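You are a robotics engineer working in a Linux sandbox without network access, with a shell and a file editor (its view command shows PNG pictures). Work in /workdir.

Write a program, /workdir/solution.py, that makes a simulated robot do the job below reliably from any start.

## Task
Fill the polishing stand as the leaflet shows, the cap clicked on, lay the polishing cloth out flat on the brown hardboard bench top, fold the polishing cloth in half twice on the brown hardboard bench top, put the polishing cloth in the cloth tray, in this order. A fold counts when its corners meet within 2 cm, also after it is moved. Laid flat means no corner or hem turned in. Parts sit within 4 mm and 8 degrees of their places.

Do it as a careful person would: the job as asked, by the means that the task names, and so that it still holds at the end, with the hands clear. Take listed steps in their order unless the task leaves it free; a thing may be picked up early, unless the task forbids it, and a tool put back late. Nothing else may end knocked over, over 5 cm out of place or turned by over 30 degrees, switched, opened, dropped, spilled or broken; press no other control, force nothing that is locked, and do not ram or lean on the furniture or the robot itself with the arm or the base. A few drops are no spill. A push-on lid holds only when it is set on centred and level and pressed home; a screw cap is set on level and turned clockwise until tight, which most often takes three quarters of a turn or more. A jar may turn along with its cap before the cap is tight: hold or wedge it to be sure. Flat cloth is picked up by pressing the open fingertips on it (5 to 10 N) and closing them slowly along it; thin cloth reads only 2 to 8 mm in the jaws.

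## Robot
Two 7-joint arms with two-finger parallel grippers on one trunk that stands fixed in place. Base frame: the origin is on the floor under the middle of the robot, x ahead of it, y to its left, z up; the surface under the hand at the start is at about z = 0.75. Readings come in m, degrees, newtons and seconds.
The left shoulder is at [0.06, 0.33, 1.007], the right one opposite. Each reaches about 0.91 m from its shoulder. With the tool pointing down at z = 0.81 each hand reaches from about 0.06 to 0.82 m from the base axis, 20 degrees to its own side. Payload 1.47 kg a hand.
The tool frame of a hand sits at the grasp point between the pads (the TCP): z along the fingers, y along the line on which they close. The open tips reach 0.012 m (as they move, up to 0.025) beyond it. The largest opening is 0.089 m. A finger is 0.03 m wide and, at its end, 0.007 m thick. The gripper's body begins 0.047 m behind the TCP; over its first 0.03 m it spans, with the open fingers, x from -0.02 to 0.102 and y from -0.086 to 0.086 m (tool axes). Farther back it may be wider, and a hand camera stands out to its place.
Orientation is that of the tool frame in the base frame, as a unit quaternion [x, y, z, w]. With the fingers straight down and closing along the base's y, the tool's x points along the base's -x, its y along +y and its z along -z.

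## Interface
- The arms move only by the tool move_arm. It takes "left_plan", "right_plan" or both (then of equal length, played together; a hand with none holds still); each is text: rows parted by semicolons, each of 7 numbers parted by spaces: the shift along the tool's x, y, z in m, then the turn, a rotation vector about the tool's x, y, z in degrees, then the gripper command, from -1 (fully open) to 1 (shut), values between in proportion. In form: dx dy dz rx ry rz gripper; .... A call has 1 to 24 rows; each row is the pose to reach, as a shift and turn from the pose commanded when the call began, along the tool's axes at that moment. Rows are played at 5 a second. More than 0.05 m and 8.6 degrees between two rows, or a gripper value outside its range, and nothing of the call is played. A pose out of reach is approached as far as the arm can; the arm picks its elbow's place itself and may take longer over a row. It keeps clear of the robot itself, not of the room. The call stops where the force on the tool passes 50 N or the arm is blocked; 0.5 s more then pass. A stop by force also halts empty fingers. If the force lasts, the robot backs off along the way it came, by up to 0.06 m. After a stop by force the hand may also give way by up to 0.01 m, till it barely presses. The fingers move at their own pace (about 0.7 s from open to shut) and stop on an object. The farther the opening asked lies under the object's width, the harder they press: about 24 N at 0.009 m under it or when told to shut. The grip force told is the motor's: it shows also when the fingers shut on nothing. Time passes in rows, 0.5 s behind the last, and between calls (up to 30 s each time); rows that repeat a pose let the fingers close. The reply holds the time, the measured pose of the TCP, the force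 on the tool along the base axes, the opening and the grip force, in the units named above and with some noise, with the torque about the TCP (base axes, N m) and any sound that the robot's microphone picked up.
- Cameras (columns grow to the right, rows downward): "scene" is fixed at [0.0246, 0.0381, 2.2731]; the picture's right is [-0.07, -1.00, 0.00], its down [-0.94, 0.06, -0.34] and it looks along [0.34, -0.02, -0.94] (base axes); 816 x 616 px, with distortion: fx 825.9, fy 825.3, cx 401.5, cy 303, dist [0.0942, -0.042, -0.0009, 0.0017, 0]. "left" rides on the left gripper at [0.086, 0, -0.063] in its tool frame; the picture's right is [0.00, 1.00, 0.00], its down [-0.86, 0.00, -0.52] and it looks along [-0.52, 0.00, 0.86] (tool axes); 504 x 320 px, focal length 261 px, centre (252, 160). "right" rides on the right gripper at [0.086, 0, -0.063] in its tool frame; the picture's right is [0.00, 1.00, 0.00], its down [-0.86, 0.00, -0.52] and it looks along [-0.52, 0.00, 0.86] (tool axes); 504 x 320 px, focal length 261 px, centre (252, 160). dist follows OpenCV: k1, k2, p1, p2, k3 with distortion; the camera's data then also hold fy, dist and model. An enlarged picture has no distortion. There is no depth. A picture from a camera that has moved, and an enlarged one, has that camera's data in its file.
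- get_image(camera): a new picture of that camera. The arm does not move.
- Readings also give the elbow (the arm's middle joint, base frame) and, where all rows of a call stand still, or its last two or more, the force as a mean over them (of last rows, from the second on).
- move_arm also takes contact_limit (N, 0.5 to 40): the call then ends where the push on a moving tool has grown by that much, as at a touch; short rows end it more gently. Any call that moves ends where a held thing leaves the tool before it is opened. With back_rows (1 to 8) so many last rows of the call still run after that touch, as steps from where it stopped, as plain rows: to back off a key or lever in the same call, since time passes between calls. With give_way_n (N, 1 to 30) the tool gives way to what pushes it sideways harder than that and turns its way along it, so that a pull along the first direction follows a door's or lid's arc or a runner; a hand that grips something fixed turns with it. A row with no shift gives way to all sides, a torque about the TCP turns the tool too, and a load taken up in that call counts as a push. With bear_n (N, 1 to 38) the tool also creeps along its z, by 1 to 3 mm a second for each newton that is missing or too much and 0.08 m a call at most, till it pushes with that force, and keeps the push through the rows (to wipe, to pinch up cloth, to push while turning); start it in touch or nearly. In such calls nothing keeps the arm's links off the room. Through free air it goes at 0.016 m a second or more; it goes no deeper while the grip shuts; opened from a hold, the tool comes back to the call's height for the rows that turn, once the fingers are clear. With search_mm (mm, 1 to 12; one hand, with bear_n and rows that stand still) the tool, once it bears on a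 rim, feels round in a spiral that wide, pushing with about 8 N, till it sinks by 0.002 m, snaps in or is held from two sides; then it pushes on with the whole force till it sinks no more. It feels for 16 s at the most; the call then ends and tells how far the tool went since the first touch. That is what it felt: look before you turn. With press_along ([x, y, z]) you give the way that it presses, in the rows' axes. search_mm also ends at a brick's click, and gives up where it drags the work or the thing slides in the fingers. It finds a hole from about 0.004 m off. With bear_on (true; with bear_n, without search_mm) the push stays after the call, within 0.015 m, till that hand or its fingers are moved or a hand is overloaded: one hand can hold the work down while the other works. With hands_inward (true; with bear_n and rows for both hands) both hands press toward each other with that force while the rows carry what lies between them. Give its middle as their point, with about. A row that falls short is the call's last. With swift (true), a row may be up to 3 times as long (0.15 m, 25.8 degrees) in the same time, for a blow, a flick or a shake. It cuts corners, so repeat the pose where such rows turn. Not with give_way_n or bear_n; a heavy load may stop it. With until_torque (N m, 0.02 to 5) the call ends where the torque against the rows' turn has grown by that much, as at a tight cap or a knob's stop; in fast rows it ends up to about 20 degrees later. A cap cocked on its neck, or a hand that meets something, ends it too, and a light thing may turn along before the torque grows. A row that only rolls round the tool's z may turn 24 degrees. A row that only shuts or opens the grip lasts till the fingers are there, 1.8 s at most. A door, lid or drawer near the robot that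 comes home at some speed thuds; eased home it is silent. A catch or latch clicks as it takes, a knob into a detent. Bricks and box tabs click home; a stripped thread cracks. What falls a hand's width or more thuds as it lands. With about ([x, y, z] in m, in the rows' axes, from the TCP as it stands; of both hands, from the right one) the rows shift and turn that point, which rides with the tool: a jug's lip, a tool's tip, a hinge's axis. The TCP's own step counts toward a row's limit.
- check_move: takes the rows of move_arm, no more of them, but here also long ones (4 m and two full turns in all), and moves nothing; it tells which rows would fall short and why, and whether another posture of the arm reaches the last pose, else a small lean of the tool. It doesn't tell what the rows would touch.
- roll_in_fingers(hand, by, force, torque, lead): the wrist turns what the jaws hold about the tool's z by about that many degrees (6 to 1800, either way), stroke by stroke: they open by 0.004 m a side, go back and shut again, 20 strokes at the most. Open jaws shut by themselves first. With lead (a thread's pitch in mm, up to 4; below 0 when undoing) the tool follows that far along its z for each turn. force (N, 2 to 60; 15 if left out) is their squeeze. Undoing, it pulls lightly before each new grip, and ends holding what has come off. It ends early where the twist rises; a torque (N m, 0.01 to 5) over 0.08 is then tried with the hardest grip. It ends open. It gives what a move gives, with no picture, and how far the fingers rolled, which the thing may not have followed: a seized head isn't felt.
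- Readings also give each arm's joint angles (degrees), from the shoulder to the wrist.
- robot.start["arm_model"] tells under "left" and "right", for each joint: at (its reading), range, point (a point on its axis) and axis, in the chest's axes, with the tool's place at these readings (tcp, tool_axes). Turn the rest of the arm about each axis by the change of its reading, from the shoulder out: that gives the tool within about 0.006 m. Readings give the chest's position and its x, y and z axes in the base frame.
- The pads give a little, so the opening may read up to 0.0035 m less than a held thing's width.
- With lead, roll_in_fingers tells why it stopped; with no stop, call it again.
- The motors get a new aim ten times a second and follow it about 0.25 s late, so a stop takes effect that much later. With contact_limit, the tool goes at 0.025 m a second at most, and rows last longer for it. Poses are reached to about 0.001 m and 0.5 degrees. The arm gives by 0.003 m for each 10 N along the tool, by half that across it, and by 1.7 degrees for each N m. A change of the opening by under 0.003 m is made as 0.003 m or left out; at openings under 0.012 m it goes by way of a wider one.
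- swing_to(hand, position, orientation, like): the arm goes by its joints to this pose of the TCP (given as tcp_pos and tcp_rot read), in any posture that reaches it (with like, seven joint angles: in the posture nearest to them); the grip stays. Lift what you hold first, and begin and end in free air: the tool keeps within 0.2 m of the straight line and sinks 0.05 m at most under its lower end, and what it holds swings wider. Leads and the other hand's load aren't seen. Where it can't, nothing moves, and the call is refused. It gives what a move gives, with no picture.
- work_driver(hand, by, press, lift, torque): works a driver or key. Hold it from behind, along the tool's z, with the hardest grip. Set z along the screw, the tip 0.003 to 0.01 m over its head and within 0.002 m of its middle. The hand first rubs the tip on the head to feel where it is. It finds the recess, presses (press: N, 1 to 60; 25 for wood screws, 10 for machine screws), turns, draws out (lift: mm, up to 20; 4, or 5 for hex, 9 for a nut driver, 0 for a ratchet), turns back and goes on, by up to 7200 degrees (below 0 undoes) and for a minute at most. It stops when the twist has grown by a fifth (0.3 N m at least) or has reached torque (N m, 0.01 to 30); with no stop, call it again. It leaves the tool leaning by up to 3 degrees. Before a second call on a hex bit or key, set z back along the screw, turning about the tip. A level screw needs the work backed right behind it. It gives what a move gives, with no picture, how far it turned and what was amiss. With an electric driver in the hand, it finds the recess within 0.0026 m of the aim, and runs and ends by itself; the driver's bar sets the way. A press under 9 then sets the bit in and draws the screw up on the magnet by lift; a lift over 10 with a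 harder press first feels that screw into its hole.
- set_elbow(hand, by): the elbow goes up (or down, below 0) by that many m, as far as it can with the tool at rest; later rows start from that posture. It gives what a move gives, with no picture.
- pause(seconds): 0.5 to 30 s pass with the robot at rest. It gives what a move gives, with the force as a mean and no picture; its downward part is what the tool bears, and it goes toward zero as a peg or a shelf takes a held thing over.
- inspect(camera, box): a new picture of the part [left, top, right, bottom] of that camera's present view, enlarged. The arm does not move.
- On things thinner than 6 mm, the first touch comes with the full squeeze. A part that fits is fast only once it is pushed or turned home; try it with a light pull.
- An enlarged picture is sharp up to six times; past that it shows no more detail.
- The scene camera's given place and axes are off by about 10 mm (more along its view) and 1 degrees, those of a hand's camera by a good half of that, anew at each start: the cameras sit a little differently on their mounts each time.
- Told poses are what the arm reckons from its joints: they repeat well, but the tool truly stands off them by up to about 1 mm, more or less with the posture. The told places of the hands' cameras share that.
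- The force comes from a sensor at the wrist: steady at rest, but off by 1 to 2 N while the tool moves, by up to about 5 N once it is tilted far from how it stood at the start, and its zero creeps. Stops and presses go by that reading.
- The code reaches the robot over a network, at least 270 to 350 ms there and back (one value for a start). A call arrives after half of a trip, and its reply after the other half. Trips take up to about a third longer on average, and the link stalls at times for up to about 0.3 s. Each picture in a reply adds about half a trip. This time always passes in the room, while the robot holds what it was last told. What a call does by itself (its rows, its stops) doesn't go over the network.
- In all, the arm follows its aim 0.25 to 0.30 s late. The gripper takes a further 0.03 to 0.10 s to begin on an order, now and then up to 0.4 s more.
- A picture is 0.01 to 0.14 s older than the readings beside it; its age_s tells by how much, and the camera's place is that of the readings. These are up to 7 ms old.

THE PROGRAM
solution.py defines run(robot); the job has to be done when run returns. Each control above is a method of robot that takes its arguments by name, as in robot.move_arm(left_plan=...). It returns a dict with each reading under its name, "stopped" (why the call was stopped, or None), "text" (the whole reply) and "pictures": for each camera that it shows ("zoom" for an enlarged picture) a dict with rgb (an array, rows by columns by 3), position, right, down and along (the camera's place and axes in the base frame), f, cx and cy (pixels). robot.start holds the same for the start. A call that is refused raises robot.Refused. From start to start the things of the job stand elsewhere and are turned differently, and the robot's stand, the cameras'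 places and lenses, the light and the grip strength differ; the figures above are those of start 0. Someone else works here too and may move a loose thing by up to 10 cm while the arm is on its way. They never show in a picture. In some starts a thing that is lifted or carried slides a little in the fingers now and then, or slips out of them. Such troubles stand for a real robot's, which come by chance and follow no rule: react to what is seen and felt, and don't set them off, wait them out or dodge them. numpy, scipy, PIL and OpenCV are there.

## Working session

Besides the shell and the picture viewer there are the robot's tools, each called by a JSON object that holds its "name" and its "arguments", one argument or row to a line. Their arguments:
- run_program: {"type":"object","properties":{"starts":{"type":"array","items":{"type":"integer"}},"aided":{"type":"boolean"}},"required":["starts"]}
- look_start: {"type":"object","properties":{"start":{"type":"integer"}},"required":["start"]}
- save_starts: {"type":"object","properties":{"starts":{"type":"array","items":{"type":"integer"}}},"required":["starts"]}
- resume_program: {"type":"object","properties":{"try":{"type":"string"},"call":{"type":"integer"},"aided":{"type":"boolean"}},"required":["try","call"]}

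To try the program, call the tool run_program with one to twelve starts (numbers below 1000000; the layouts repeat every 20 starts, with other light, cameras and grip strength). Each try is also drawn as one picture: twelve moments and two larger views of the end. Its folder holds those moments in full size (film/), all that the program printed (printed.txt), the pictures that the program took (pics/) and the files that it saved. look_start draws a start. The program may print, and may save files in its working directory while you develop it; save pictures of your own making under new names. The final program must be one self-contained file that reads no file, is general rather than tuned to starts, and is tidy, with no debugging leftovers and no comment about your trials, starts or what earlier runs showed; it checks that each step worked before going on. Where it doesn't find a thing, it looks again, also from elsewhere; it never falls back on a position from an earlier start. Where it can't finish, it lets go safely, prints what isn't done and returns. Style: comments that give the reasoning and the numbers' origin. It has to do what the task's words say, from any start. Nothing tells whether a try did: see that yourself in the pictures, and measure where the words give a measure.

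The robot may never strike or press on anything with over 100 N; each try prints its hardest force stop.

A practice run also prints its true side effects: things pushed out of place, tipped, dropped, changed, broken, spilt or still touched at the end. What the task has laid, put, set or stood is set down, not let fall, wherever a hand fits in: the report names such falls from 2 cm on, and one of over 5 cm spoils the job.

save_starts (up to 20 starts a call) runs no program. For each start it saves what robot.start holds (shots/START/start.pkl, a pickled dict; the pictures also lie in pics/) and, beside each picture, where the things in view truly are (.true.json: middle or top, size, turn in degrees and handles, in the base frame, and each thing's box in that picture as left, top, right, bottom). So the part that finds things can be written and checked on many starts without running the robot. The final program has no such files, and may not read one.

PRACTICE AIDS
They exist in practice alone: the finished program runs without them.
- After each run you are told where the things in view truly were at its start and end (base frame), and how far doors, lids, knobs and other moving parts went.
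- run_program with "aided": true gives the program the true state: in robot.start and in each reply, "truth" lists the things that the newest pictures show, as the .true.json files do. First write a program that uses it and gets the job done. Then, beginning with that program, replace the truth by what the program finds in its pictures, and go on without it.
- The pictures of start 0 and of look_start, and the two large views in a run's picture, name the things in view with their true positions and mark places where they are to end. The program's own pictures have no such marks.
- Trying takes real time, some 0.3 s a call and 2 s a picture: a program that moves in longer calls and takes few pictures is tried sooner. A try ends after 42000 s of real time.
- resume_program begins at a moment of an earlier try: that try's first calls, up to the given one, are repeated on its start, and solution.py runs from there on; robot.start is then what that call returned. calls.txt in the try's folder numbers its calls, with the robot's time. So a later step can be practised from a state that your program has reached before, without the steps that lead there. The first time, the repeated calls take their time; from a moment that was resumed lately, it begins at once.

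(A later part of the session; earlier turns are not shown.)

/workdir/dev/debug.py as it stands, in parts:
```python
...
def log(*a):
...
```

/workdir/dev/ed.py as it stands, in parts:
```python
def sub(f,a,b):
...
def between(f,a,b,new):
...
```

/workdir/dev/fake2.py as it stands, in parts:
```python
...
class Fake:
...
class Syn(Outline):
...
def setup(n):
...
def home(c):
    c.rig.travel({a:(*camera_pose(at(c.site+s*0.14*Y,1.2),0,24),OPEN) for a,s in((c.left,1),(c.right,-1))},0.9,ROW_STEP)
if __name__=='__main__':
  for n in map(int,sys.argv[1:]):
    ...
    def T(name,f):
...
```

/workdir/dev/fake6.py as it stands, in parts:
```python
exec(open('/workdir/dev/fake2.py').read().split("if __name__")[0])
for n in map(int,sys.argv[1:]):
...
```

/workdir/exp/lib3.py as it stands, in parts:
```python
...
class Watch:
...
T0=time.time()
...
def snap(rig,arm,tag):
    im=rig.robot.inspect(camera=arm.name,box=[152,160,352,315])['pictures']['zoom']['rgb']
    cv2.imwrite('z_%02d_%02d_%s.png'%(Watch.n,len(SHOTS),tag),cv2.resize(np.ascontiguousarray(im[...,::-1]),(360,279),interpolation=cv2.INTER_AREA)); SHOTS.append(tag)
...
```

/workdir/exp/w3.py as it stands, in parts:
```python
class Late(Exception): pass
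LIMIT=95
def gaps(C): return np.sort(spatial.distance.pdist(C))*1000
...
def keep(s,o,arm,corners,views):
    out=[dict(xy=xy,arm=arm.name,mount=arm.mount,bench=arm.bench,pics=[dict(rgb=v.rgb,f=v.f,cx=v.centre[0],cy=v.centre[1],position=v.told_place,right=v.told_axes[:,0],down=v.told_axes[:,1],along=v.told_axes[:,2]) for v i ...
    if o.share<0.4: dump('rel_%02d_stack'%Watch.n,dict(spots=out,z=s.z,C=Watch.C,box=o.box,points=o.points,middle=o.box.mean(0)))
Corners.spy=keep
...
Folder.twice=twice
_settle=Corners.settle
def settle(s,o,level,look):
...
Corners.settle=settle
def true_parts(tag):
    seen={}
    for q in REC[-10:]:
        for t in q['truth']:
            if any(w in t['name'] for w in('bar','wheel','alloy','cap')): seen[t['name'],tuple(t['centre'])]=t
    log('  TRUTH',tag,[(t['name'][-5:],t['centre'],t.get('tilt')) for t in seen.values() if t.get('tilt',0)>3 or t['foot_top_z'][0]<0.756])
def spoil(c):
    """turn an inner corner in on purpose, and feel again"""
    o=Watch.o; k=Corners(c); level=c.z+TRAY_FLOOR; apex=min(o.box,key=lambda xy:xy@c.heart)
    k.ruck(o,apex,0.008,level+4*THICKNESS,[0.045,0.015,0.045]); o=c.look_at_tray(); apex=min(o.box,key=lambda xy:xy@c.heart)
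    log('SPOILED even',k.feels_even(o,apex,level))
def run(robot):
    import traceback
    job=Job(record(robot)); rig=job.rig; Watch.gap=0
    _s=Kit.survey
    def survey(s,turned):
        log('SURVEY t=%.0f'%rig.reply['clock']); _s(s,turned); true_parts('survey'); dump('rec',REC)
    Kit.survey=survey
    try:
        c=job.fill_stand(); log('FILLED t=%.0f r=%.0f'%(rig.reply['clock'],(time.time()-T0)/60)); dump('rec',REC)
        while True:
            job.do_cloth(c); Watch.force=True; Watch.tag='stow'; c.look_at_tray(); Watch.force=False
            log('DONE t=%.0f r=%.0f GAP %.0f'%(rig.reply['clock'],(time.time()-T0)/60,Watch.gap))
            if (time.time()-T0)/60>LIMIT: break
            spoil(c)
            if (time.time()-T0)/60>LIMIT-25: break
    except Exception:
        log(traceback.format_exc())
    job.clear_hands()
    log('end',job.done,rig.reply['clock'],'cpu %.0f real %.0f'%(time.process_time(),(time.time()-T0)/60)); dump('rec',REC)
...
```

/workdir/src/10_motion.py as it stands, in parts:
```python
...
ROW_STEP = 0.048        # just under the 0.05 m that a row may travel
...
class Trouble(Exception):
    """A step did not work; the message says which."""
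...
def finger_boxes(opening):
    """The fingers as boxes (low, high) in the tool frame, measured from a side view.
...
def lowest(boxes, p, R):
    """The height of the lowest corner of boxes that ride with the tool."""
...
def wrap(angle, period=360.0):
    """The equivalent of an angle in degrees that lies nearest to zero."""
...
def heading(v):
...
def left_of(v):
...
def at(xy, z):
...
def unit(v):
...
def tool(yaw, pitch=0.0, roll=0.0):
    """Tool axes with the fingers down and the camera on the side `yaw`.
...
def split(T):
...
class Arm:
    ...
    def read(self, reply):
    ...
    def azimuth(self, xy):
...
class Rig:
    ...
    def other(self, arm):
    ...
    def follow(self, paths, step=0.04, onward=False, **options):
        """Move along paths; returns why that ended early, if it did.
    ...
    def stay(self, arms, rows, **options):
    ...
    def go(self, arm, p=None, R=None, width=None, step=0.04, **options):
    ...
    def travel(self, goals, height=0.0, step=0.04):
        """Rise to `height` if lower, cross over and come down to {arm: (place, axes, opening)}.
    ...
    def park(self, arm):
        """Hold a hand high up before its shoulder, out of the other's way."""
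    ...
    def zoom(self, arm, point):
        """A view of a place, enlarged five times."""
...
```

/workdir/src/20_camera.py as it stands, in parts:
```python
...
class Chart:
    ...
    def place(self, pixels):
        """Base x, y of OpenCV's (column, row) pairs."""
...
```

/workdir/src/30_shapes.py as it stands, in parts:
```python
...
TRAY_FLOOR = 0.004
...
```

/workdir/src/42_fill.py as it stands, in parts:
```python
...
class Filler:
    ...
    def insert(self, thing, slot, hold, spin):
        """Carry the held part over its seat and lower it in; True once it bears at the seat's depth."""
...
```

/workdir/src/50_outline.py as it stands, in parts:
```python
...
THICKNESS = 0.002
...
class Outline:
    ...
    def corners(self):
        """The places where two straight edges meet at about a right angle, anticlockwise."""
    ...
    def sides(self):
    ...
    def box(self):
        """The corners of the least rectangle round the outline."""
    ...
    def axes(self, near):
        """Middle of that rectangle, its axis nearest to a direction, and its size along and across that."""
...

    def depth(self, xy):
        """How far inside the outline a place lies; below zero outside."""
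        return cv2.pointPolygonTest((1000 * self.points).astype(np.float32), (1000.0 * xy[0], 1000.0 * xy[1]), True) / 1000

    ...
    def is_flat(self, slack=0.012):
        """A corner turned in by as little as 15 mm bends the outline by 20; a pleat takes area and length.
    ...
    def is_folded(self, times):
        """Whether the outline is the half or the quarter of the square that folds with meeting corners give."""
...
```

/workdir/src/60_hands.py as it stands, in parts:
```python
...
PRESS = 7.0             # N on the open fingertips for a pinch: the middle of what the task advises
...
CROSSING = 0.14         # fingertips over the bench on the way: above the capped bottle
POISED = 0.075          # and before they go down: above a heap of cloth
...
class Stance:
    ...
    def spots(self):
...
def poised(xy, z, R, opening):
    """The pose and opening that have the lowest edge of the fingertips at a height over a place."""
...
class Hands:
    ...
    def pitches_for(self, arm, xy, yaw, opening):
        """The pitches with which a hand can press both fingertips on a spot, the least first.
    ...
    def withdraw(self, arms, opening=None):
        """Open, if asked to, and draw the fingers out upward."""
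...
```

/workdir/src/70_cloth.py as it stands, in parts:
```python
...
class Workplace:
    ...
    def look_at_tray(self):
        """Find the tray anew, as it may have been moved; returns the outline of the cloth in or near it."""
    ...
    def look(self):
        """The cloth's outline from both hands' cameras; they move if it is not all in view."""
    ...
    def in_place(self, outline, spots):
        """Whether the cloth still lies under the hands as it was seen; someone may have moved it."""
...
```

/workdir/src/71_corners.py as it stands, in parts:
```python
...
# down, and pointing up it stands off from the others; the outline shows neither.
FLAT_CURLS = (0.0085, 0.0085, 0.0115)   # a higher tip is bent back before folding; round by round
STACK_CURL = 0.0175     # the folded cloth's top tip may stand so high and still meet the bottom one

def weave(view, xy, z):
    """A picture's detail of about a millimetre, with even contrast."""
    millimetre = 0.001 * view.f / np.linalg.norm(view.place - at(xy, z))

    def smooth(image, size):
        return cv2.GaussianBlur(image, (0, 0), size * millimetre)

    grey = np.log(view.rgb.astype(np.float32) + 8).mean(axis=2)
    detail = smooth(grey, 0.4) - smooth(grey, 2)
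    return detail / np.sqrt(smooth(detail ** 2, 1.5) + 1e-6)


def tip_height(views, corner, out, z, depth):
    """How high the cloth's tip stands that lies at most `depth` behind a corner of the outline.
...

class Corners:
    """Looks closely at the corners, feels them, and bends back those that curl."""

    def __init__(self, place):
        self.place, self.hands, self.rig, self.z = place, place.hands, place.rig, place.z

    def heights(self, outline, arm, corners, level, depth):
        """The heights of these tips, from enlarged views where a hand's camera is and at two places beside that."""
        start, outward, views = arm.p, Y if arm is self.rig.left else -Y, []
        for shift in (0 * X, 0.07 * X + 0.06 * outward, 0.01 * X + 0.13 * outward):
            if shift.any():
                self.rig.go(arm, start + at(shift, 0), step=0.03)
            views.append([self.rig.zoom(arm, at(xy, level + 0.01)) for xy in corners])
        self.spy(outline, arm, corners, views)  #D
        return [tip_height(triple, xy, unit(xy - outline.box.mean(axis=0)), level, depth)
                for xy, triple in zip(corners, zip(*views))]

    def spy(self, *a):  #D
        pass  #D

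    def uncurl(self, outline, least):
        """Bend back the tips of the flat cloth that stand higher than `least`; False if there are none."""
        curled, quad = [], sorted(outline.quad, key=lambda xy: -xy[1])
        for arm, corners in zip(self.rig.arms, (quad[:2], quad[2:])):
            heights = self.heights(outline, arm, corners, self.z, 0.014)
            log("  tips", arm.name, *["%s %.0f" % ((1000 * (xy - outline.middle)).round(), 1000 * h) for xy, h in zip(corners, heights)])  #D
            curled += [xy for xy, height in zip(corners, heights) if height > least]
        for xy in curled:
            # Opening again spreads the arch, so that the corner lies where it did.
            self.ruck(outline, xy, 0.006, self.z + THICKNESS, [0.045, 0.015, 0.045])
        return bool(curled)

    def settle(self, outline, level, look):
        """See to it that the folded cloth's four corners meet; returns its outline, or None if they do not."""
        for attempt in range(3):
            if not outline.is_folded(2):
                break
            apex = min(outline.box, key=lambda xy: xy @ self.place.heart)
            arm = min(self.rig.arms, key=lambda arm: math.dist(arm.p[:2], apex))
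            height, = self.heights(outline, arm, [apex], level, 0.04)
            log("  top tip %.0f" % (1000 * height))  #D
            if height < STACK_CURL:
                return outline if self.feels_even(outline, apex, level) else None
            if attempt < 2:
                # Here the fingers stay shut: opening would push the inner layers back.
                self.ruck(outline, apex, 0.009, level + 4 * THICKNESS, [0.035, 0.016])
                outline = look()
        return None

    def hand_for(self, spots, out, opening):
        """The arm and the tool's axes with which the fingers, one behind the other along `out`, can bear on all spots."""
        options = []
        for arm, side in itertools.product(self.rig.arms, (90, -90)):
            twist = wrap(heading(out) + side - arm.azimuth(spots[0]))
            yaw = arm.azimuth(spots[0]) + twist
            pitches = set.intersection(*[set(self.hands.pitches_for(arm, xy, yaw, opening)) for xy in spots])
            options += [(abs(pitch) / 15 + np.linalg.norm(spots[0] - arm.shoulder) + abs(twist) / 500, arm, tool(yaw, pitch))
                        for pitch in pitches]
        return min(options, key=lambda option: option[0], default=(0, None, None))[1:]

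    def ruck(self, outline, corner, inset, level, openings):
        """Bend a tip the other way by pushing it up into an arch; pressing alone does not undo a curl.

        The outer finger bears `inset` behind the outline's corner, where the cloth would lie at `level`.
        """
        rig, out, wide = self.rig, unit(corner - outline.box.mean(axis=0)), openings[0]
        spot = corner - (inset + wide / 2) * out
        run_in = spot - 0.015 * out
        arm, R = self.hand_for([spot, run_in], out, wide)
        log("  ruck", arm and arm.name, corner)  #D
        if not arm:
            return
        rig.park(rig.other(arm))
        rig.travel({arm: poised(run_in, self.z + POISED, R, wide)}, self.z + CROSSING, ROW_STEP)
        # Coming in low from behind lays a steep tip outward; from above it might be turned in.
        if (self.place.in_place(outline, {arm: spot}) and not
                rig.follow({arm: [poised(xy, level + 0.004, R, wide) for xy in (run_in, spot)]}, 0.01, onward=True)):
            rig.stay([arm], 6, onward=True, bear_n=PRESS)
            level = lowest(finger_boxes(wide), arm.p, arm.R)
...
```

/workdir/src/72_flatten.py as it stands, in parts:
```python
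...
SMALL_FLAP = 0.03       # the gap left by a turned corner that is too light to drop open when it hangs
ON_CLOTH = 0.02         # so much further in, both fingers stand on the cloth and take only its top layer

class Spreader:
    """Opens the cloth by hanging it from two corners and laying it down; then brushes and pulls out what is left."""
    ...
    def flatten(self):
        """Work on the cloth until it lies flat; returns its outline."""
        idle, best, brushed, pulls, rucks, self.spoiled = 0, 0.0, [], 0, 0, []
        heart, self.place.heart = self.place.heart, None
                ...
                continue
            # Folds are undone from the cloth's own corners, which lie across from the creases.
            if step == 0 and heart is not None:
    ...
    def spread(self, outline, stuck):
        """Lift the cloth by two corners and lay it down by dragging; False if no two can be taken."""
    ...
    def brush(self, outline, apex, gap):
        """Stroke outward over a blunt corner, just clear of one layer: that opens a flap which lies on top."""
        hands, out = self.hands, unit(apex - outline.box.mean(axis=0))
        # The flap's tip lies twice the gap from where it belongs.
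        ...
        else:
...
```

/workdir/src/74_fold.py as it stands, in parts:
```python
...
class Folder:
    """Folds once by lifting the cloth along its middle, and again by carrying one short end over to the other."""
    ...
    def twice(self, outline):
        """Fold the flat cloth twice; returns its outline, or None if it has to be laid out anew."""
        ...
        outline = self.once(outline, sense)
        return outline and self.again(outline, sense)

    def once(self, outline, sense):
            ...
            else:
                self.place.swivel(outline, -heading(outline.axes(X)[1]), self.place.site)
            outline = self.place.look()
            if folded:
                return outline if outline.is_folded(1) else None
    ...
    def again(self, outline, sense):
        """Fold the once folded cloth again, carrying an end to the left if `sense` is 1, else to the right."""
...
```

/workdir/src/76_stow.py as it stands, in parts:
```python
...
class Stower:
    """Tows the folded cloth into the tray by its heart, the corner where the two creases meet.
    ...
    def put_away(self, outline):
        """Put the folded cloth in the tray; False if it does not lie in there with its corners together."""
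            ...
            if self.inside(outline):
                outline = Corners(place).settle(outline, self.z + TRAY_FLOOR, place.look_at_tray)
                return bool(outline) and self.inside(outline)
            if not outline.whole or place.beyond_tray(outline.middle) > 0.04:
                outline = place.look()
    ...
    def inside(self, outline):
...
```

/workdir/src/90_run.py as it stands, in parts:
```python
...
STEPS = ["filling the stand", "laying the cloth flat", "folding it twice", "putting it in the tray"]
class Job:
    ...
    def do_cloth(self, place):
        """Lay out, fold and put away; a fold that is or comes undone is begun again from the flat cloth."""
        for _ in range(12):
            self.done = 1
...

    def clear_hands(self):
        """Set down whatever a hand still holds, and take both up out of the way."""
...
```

```bash
cd /workdir && cat > /tmp/e2.py <<'E'
import sys; sys.path.insert(0,'/workdir/dev')
from ed import *
between('src/71_corners.py','FLAT_CURLS =','\n\ndef weave','''SLIGHT_CURL = 0.0085    # a higher tip of the flat cloth is bent back before folding
STEEP_CURL = 0.012      # a higher one would part the corners in the second fold
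STACK_CURL = 0.0175     # the folded cloth's top tip may stand so high and still meet the bottom one
''')
between('src/71_corners.py','class Corners:',None,'''class Corners:
    """Looks closely at the corners, and bends back those that curl."""

    def __init__(self, place):
        self.place, self.hands, self.rig, self.z = place, place.hands, place.rig, place.z

    def heights(self, outline, corners, level, depth):
        """The heights of some tips, from enlarged views where the nearer hand's camera is and at two places beside that."""
        arm = min(self.rig.arms, key=lambda arm: math.dist(arm.p[:2], np.mean(corners, axis=0)))
        start, outward, views = arm.p, Y if arm is self.rig.left else -Y, []
        for shift in (0 * X, 0.07 * X + 0.06 * outward, 0.01 * X + 0.13 * outward):
            if shift.any():
                self.rig.go(arm, start + at(shift, 0), step=0.03)
            views.append([self.rig.zoom(arm, at(xy, level + 0.01)) for xy in corners])
        self.spy(outline, arm, corners, views)  #D
        return [tip_height(triple, xy, unit(xy - outline.box.mean(axis=0)), level, depth)
                for xy, triple in zip(corners, zip(*views))]

    def spy(self, *a):  #D
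        pass  #D

    def curls(self, outline):
        """The flat cloth's corners, each with its tip's height."""
        quad = sorted(outline.quad, key=lambda xy: -xy[1])
        curls = [curl for side in (quad[:2], quad[2:]) for curl in zip(side, self.heights(outline, side, self.z, 0.014))]
        log("  tips", *["%s %.0f" % ((1000 * (xy - outline.middle)).round(), 1000 * h) for xy, h in curls])  #D
        return curls

    def top_tip(self, outline, out, level):
        """The height of the top layer's tip at that corner of the folded cloth which lies toward `out`."""
        height, = self.heights(outline, [max(outline.box, key=lambda xy: xy @ out)], level, 0.04)
        log("  top tip %.0f" % (1000 * height))  #D
        return height

    def meet(self, outline, level):
        """Whether the cloth is folded twice with its four corners together, seen from above and in height."""
        return outline.is_folded(2) and self.top_tip(outline, -self.place.heart, level) < STACK_CURL

    def hand_for(self, spots, out, opening):
        """The arm and the tool's axes with which the fingers, one behind the other along `out`, can bear on all spots."""
        options = []
        for arm, side in itertools.product(self.rig.arms, (90, -90)):
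            twist = wrap(heading(out) + side - arm.azimuth(spots[0]))
            yaw = arm.azimuth(spots[0]) + twist
            pitches = set.intersection(*[set(self.hands.pitches_for(arm, xy, yaw, opening)) for xy in spots])
            options += [(abs(pitch) / 15 + np.linalg.norm(spots[0] - arm.shoulder) + abs(twist) / 500, arm, tool(yaw, pitch))
                        for pitch in pitches]
        return min(options, key=lambda option: option[0], default=(0, None, None))[1:]

    def ruck(self, outline, corner, wide):
        """Bend a tip of the flat cloth the other way by pushing it up into an arch; False if it is out of reach.

        Pressing alone does not undo a curl. The outer finger bears just behind the tip, the inner one `wide` further in.
        """
        rig, out = self.rig, unit(corner - outline.box.mean(axis=0))
        spot = corner - (0.006 + wide / 2) * out
        run_in = spot - 0.015 * out
        arm, R = self.hand_for([spot, run_in], out, wide)
        log("  ruck", arm and arm.name, corner, wide)  #D
        if not arm:
            return False
        rig.park(rig.other(arm))
        rig.travel({arm: poised(run_in, self.z + POISED, R, wide)}, self.z + CROSSING, ROW_STEP)
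        # Coming in low from behind lays a steep tip outward; from above it might be turned in.
        if (self.place.in_place(outline, {arm: spot}) and not
                rig.follow({arm: [poised(xy, self.z + THICKNESS + 0.004, R, wide) for xy in (run_in, spot)]}, 0.01, onward=True)):
            rig.stay([arm], 6, onward=True, bear_n=PRESS)
            level = lowest(finger_boxes(wide), arm.p, arm.R)
            # Opening again spreads the arch, so that the corner lies where it did.
            widths = wide * (1 - np.array([1, 2, 3, 4, 5, 5, 4, 3, 2, 1, 0, 0]) * 2 / 15)
            rig.follow({arm: [poised(spot - out * (wide - width) / 2, level, R, width) for width in widths]},
                       onward=True, bear_n=PRESS)
        self.hands.withdraw([arm])
        return True
''')
sub('src/71_corners.py','''

def weave''','''RUCKS = (0.045, 0.066)  # openings for bending a tip back: a short curl first, then a long one


def weave''') if False else None
sub('src/71_corners.py','STEEP_CURL =','RUCKS = (0.045, 0.066)  # the openings for that: for a short curl first, then for a long one\nSTEEP_CURL =')
between('src/72_flatten.py','''        idle, best, brushed, pulls, rucks, self.spoiled''','''            # Folds are undone''','''        idle, best, brushed, pulls, rucks, turns = 0, 0.0, [], 0, 0, 0
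        heart, self.place.heart = self.place.heart, None
        for step in itertools.count():
            if self.rig.reply["clock"] > TIME_ALLOWED:
                raise Trouble("the cloth would not lie flat and stay folded")
            outline = self.place.look()
            # After much work, a lack of length that is too slight for a turned hem will do.
            if outline.is_flat(0.008 if step < 15 and pulls < 2 else 0.012):
                curls = self.corners.curls(outline)
                if rucks < len(RUCKS) and any([self.corners.ruck(outline, xy, RUCKS[rucks])
                                               for xy, height in curls if height > SLIGHT_CURL]):
                    rucks += 1
                    continue
                # Spreading turns the cloth over, and with it a curl that has not given way.
                idle, best, brushed, pulls, rucks, turns, self.spoiled = 0, 0.0, [], 0, 0, turns + 1, []
                if max(height for _, height in curls) < STEEP_CURL or turns > 2 or not self.spread(outline, False):
                    return outline
                continue
''')
sub('src/72_flatten.py','''self.place.site)
        raise Trouble("the cloth does not lie flat")
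''','''self.place.site)
''')
sub('src/72_flatten.py','''ON_CLOTH =''','''TIME_ALLOWED = 6000     # s on the robot's clock; enough to begin again with the cloth about ten times
ON_CLOTH =''')
sub('src/74_fold.py','''        return outline and self.again(outline, sense)
''','''        corners = Corners(self.place)
        if not outline or corners.top_tip(outline, -X - sense * Y, self.z) > STEEP_CURL:
            return None
        outline = self.again(outline, sense)
        return outline if outline and corners.meet(outline, self.z) else None
''')
sub('src/76_stow.py','''                outline = Corners(place).settle(outline, self.z + TRAY_FLOOR, place.look_at_tray)
                return bool(outline) and self.inside(outline)
''','''                return Corners(place).meet(outline, self.z + TRAY_FLOOR)
''')
between('src/90_run.py','        for _ in range(12):','    def clear_hands','''        while self.done < len(STEPS):
            self.done = 1
            outline = Spreader(place).flatten()
            self.done = 2
            outline = Folder(place).twice(outline)
            if outline:
                self.done = 3
                self.done += Stower(place).put_away(outline)

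''')
E
python3 /tmp/e2.py; grep -n "LAYER\b" src/*.py | grep -v ONE_LAYER; sed -n '/def twice/,/def drape(/p' src/74_fold.py
```

```text
src/60_hands.py:8:LAYER = 0.00115         # what a layer measures under a pressing fingertip
src/74_fold.py:155:        return math.degrees(2 * LAYER / (max(opening, 0.012) + 0.007))
    def twice(self, outline):
        """Fold the flat cloth twice; returns its outline, or None if it has to be laid out anew."""
        # The end where the bottom layer stands out is carried: only there does a pinch take both.
        sense = -1 if self.skew(outline) > 0 else 1
        outline = self.once(outline, sense)
        corners = Corners(self.place)
        if not outline or corners.top_tip(outline, -X - sense * Y, self.z) > STEEP_CURL:
            return None
        outline = self.again(outline, sense)
        return outline if outline and corners.meet(outline, self.z) else None

    def once(self, outline, sense):
        for _ in range(4):
            plan, folded = self.drape_plan(outline, sense), False
            if plan:
                folded = self.drape(outline, *plan)
            else:
                self.place.swivel(outline, -heading(outline.axes(X)[1]), self.place.site)
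            outline = self.place.look()
            if folded:
                return outline if outline.is_folded(1) else None
            if not outline.is_flat():
                break
        return None

    def drape(self, outline, grip, way):
```

```bash
cd /workdir && cat > /tmp/e3.py <<'E'
import sys; sys.path.insert(0,'/workdir/dev')
from ed import *
sub('src/50_outline.py','''    def depth(self, xy):''','''    def outward(self, xy):
        """The way out of that rectangle's corner near a place, at 45 degrees to its sides."""
        middle, along, _, _ = self.axes(X)
        return unit(sum(axis * np.sign((xy - middle) @ axis) for axis in (along, left_of(along))))

    def depth(self, xy):''')
sub('src/71_corners.py','''        return [tip_height(triple, xy, unit(xy - outline.box.mean(axis=0)), level, depth)
                for xy, triple in zip(corners, zip(*views))]''','''        return [tip_height(triple, xy, outline.outward(xy), level, depth) for xy, triple in zip(corners, zip(*views))]''')
sub('src/71_corners.py','rig, out = self.rig, unit(corner - outline.box.mean(axis=0))','rig, out = self.rig, outline.outward(corner)')
sub('src/72_flatten.py','hands, out = self.hands, unit(apex - outline.box.mean(axis=0))','hands, out = self.hands, outline.outward(apex)')
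s=open('/workdir/exp/w3.py').read()
s=s[:s.index('_even=')]
a=s.index('_settle='); b=s.index('def true_parts')
s=s[:a]+'''_meet=Corners.meet
def meet(s,o,level):
    r=_meet(s,o,level); log('SETTLED' if r else 'REJECTED','tray' if level>s.z else 'stack','GAP %.0f'%Watch.gap,'#%d'%Watch.n,'call',s.rig.robot.n); return r
Corners.meet=meet
'''+s[b:]
a=s.index('def spoil'); b=s.index('def run')
s=s[:a]+s[b:]
s=s.replace('''            if (time.time()-T0)/60>LIMIT: break
            spoil(c)
            if (time.time()-T0)/60>LIMIT-25: break
''','''            if (time.time()-T0)/60>LIMIT-22: break
            job.done=1
''').replace('if o.share<0.4: dump','if o.share<0.6: dump').replace('LIMIT=95','LIMIT=90')
s=s.replace('''job.do_cloth(c); Watch.force=True; Watch.tag='stow'; c.look_at_tray(); Watch.force=False''','job.do_cloth(c)')
open('/workdir/exp/w4.py','w').write(s)
E
python3 /tmp/e3.py; cat > dev/fake7.py <<'E'
exec(open('/workdir/dev/fake2.py').read().split("if __name__")[0])
import random
Fake.pause=lambda s,**k:dict(s.s)
Fake.inspect=lambda s,**k:dict(pictures=dict(zoom=s.start['pictures']['left']))
for n in (9,):
    c=setup(n); home(c); k=Corners(c); o=Syn(c.site,0.156,0.156,3); q=Syn(c.site,0.082,0.082,3); h=Syn(c.site+[-0.1,0.05],0.079,0.156,2)
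    tip_height=lambda *a:random.choice([0.003,0.003,0.02])
    c.look=lambda:(home(c),o)[1]; o.is_flat=lambda *a:True
    print(Spreader(c).flatten()); home(c)
    tip_height=lambda *a:0.003
    seq=[h,q]; c.look=lambda:(home(c),seq.pop(0) if seq else q)[1]
    print(Folder(c).twice(o),c.heart)
    t=Syn(c.tray.T[:2,3],0.082,0.082,heading(c.tray.T[:,0])); c.look_at_tray=lambda:t; print(Stower(c).put_away(q),c.heart)
E
python3 dev/fake7.py 2>&1 | cut -c1-150 | tail -42; python3 dev/build.py exp/lib3.py exp/w4.py
```

```text
tray [ 0.474 -0.081] -88.0 1.0
site [0.505 0.205] [0.01  0.045] -0.9139284170441395
  tips [148. 164.] 3 [-164.  148.] 3 [ 164. -148.] 3 [-148. -164.] 3
<__main__.Syn object at 0x7f8827709940>
  drape to [-0.1    0.015] [-86.1804  93.8196] [0. 0.] run 204 edge -25
   landed l h 12.0 F 0 r h 12.0 F 0
   pinch l w 6.5 r w 6.5
   stroke 40
  top tip 3
  carry [0.4105 0.0987] [0.3959 0.4142] left 1.9978783227920331 0
   pinch lever 0 trim 0.0 F 0.0
   pinch w 6.5
   carrying w 6.5
   carrying w 6.5
   carrying w 6.5
  top tip 3
<__main__.Syn object at 0x7f88276f5090> [ 0.7313 -0.682 ]
   swivelled left -54 [0. 0.] None [0. 0. 0.]
   swivelled left 36 [0. 0.] None [0. 0. 0.]
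   swivelled left 36 [0. 0.] None [0. 0. 0.]
   swivelled left 36 [0. 0.] None [0. 0. 0.]
  stow spin 180 pitch 0 turn 17
   tent w 6.5
  top tip 3
True [-0.2839 -0.9589]
```

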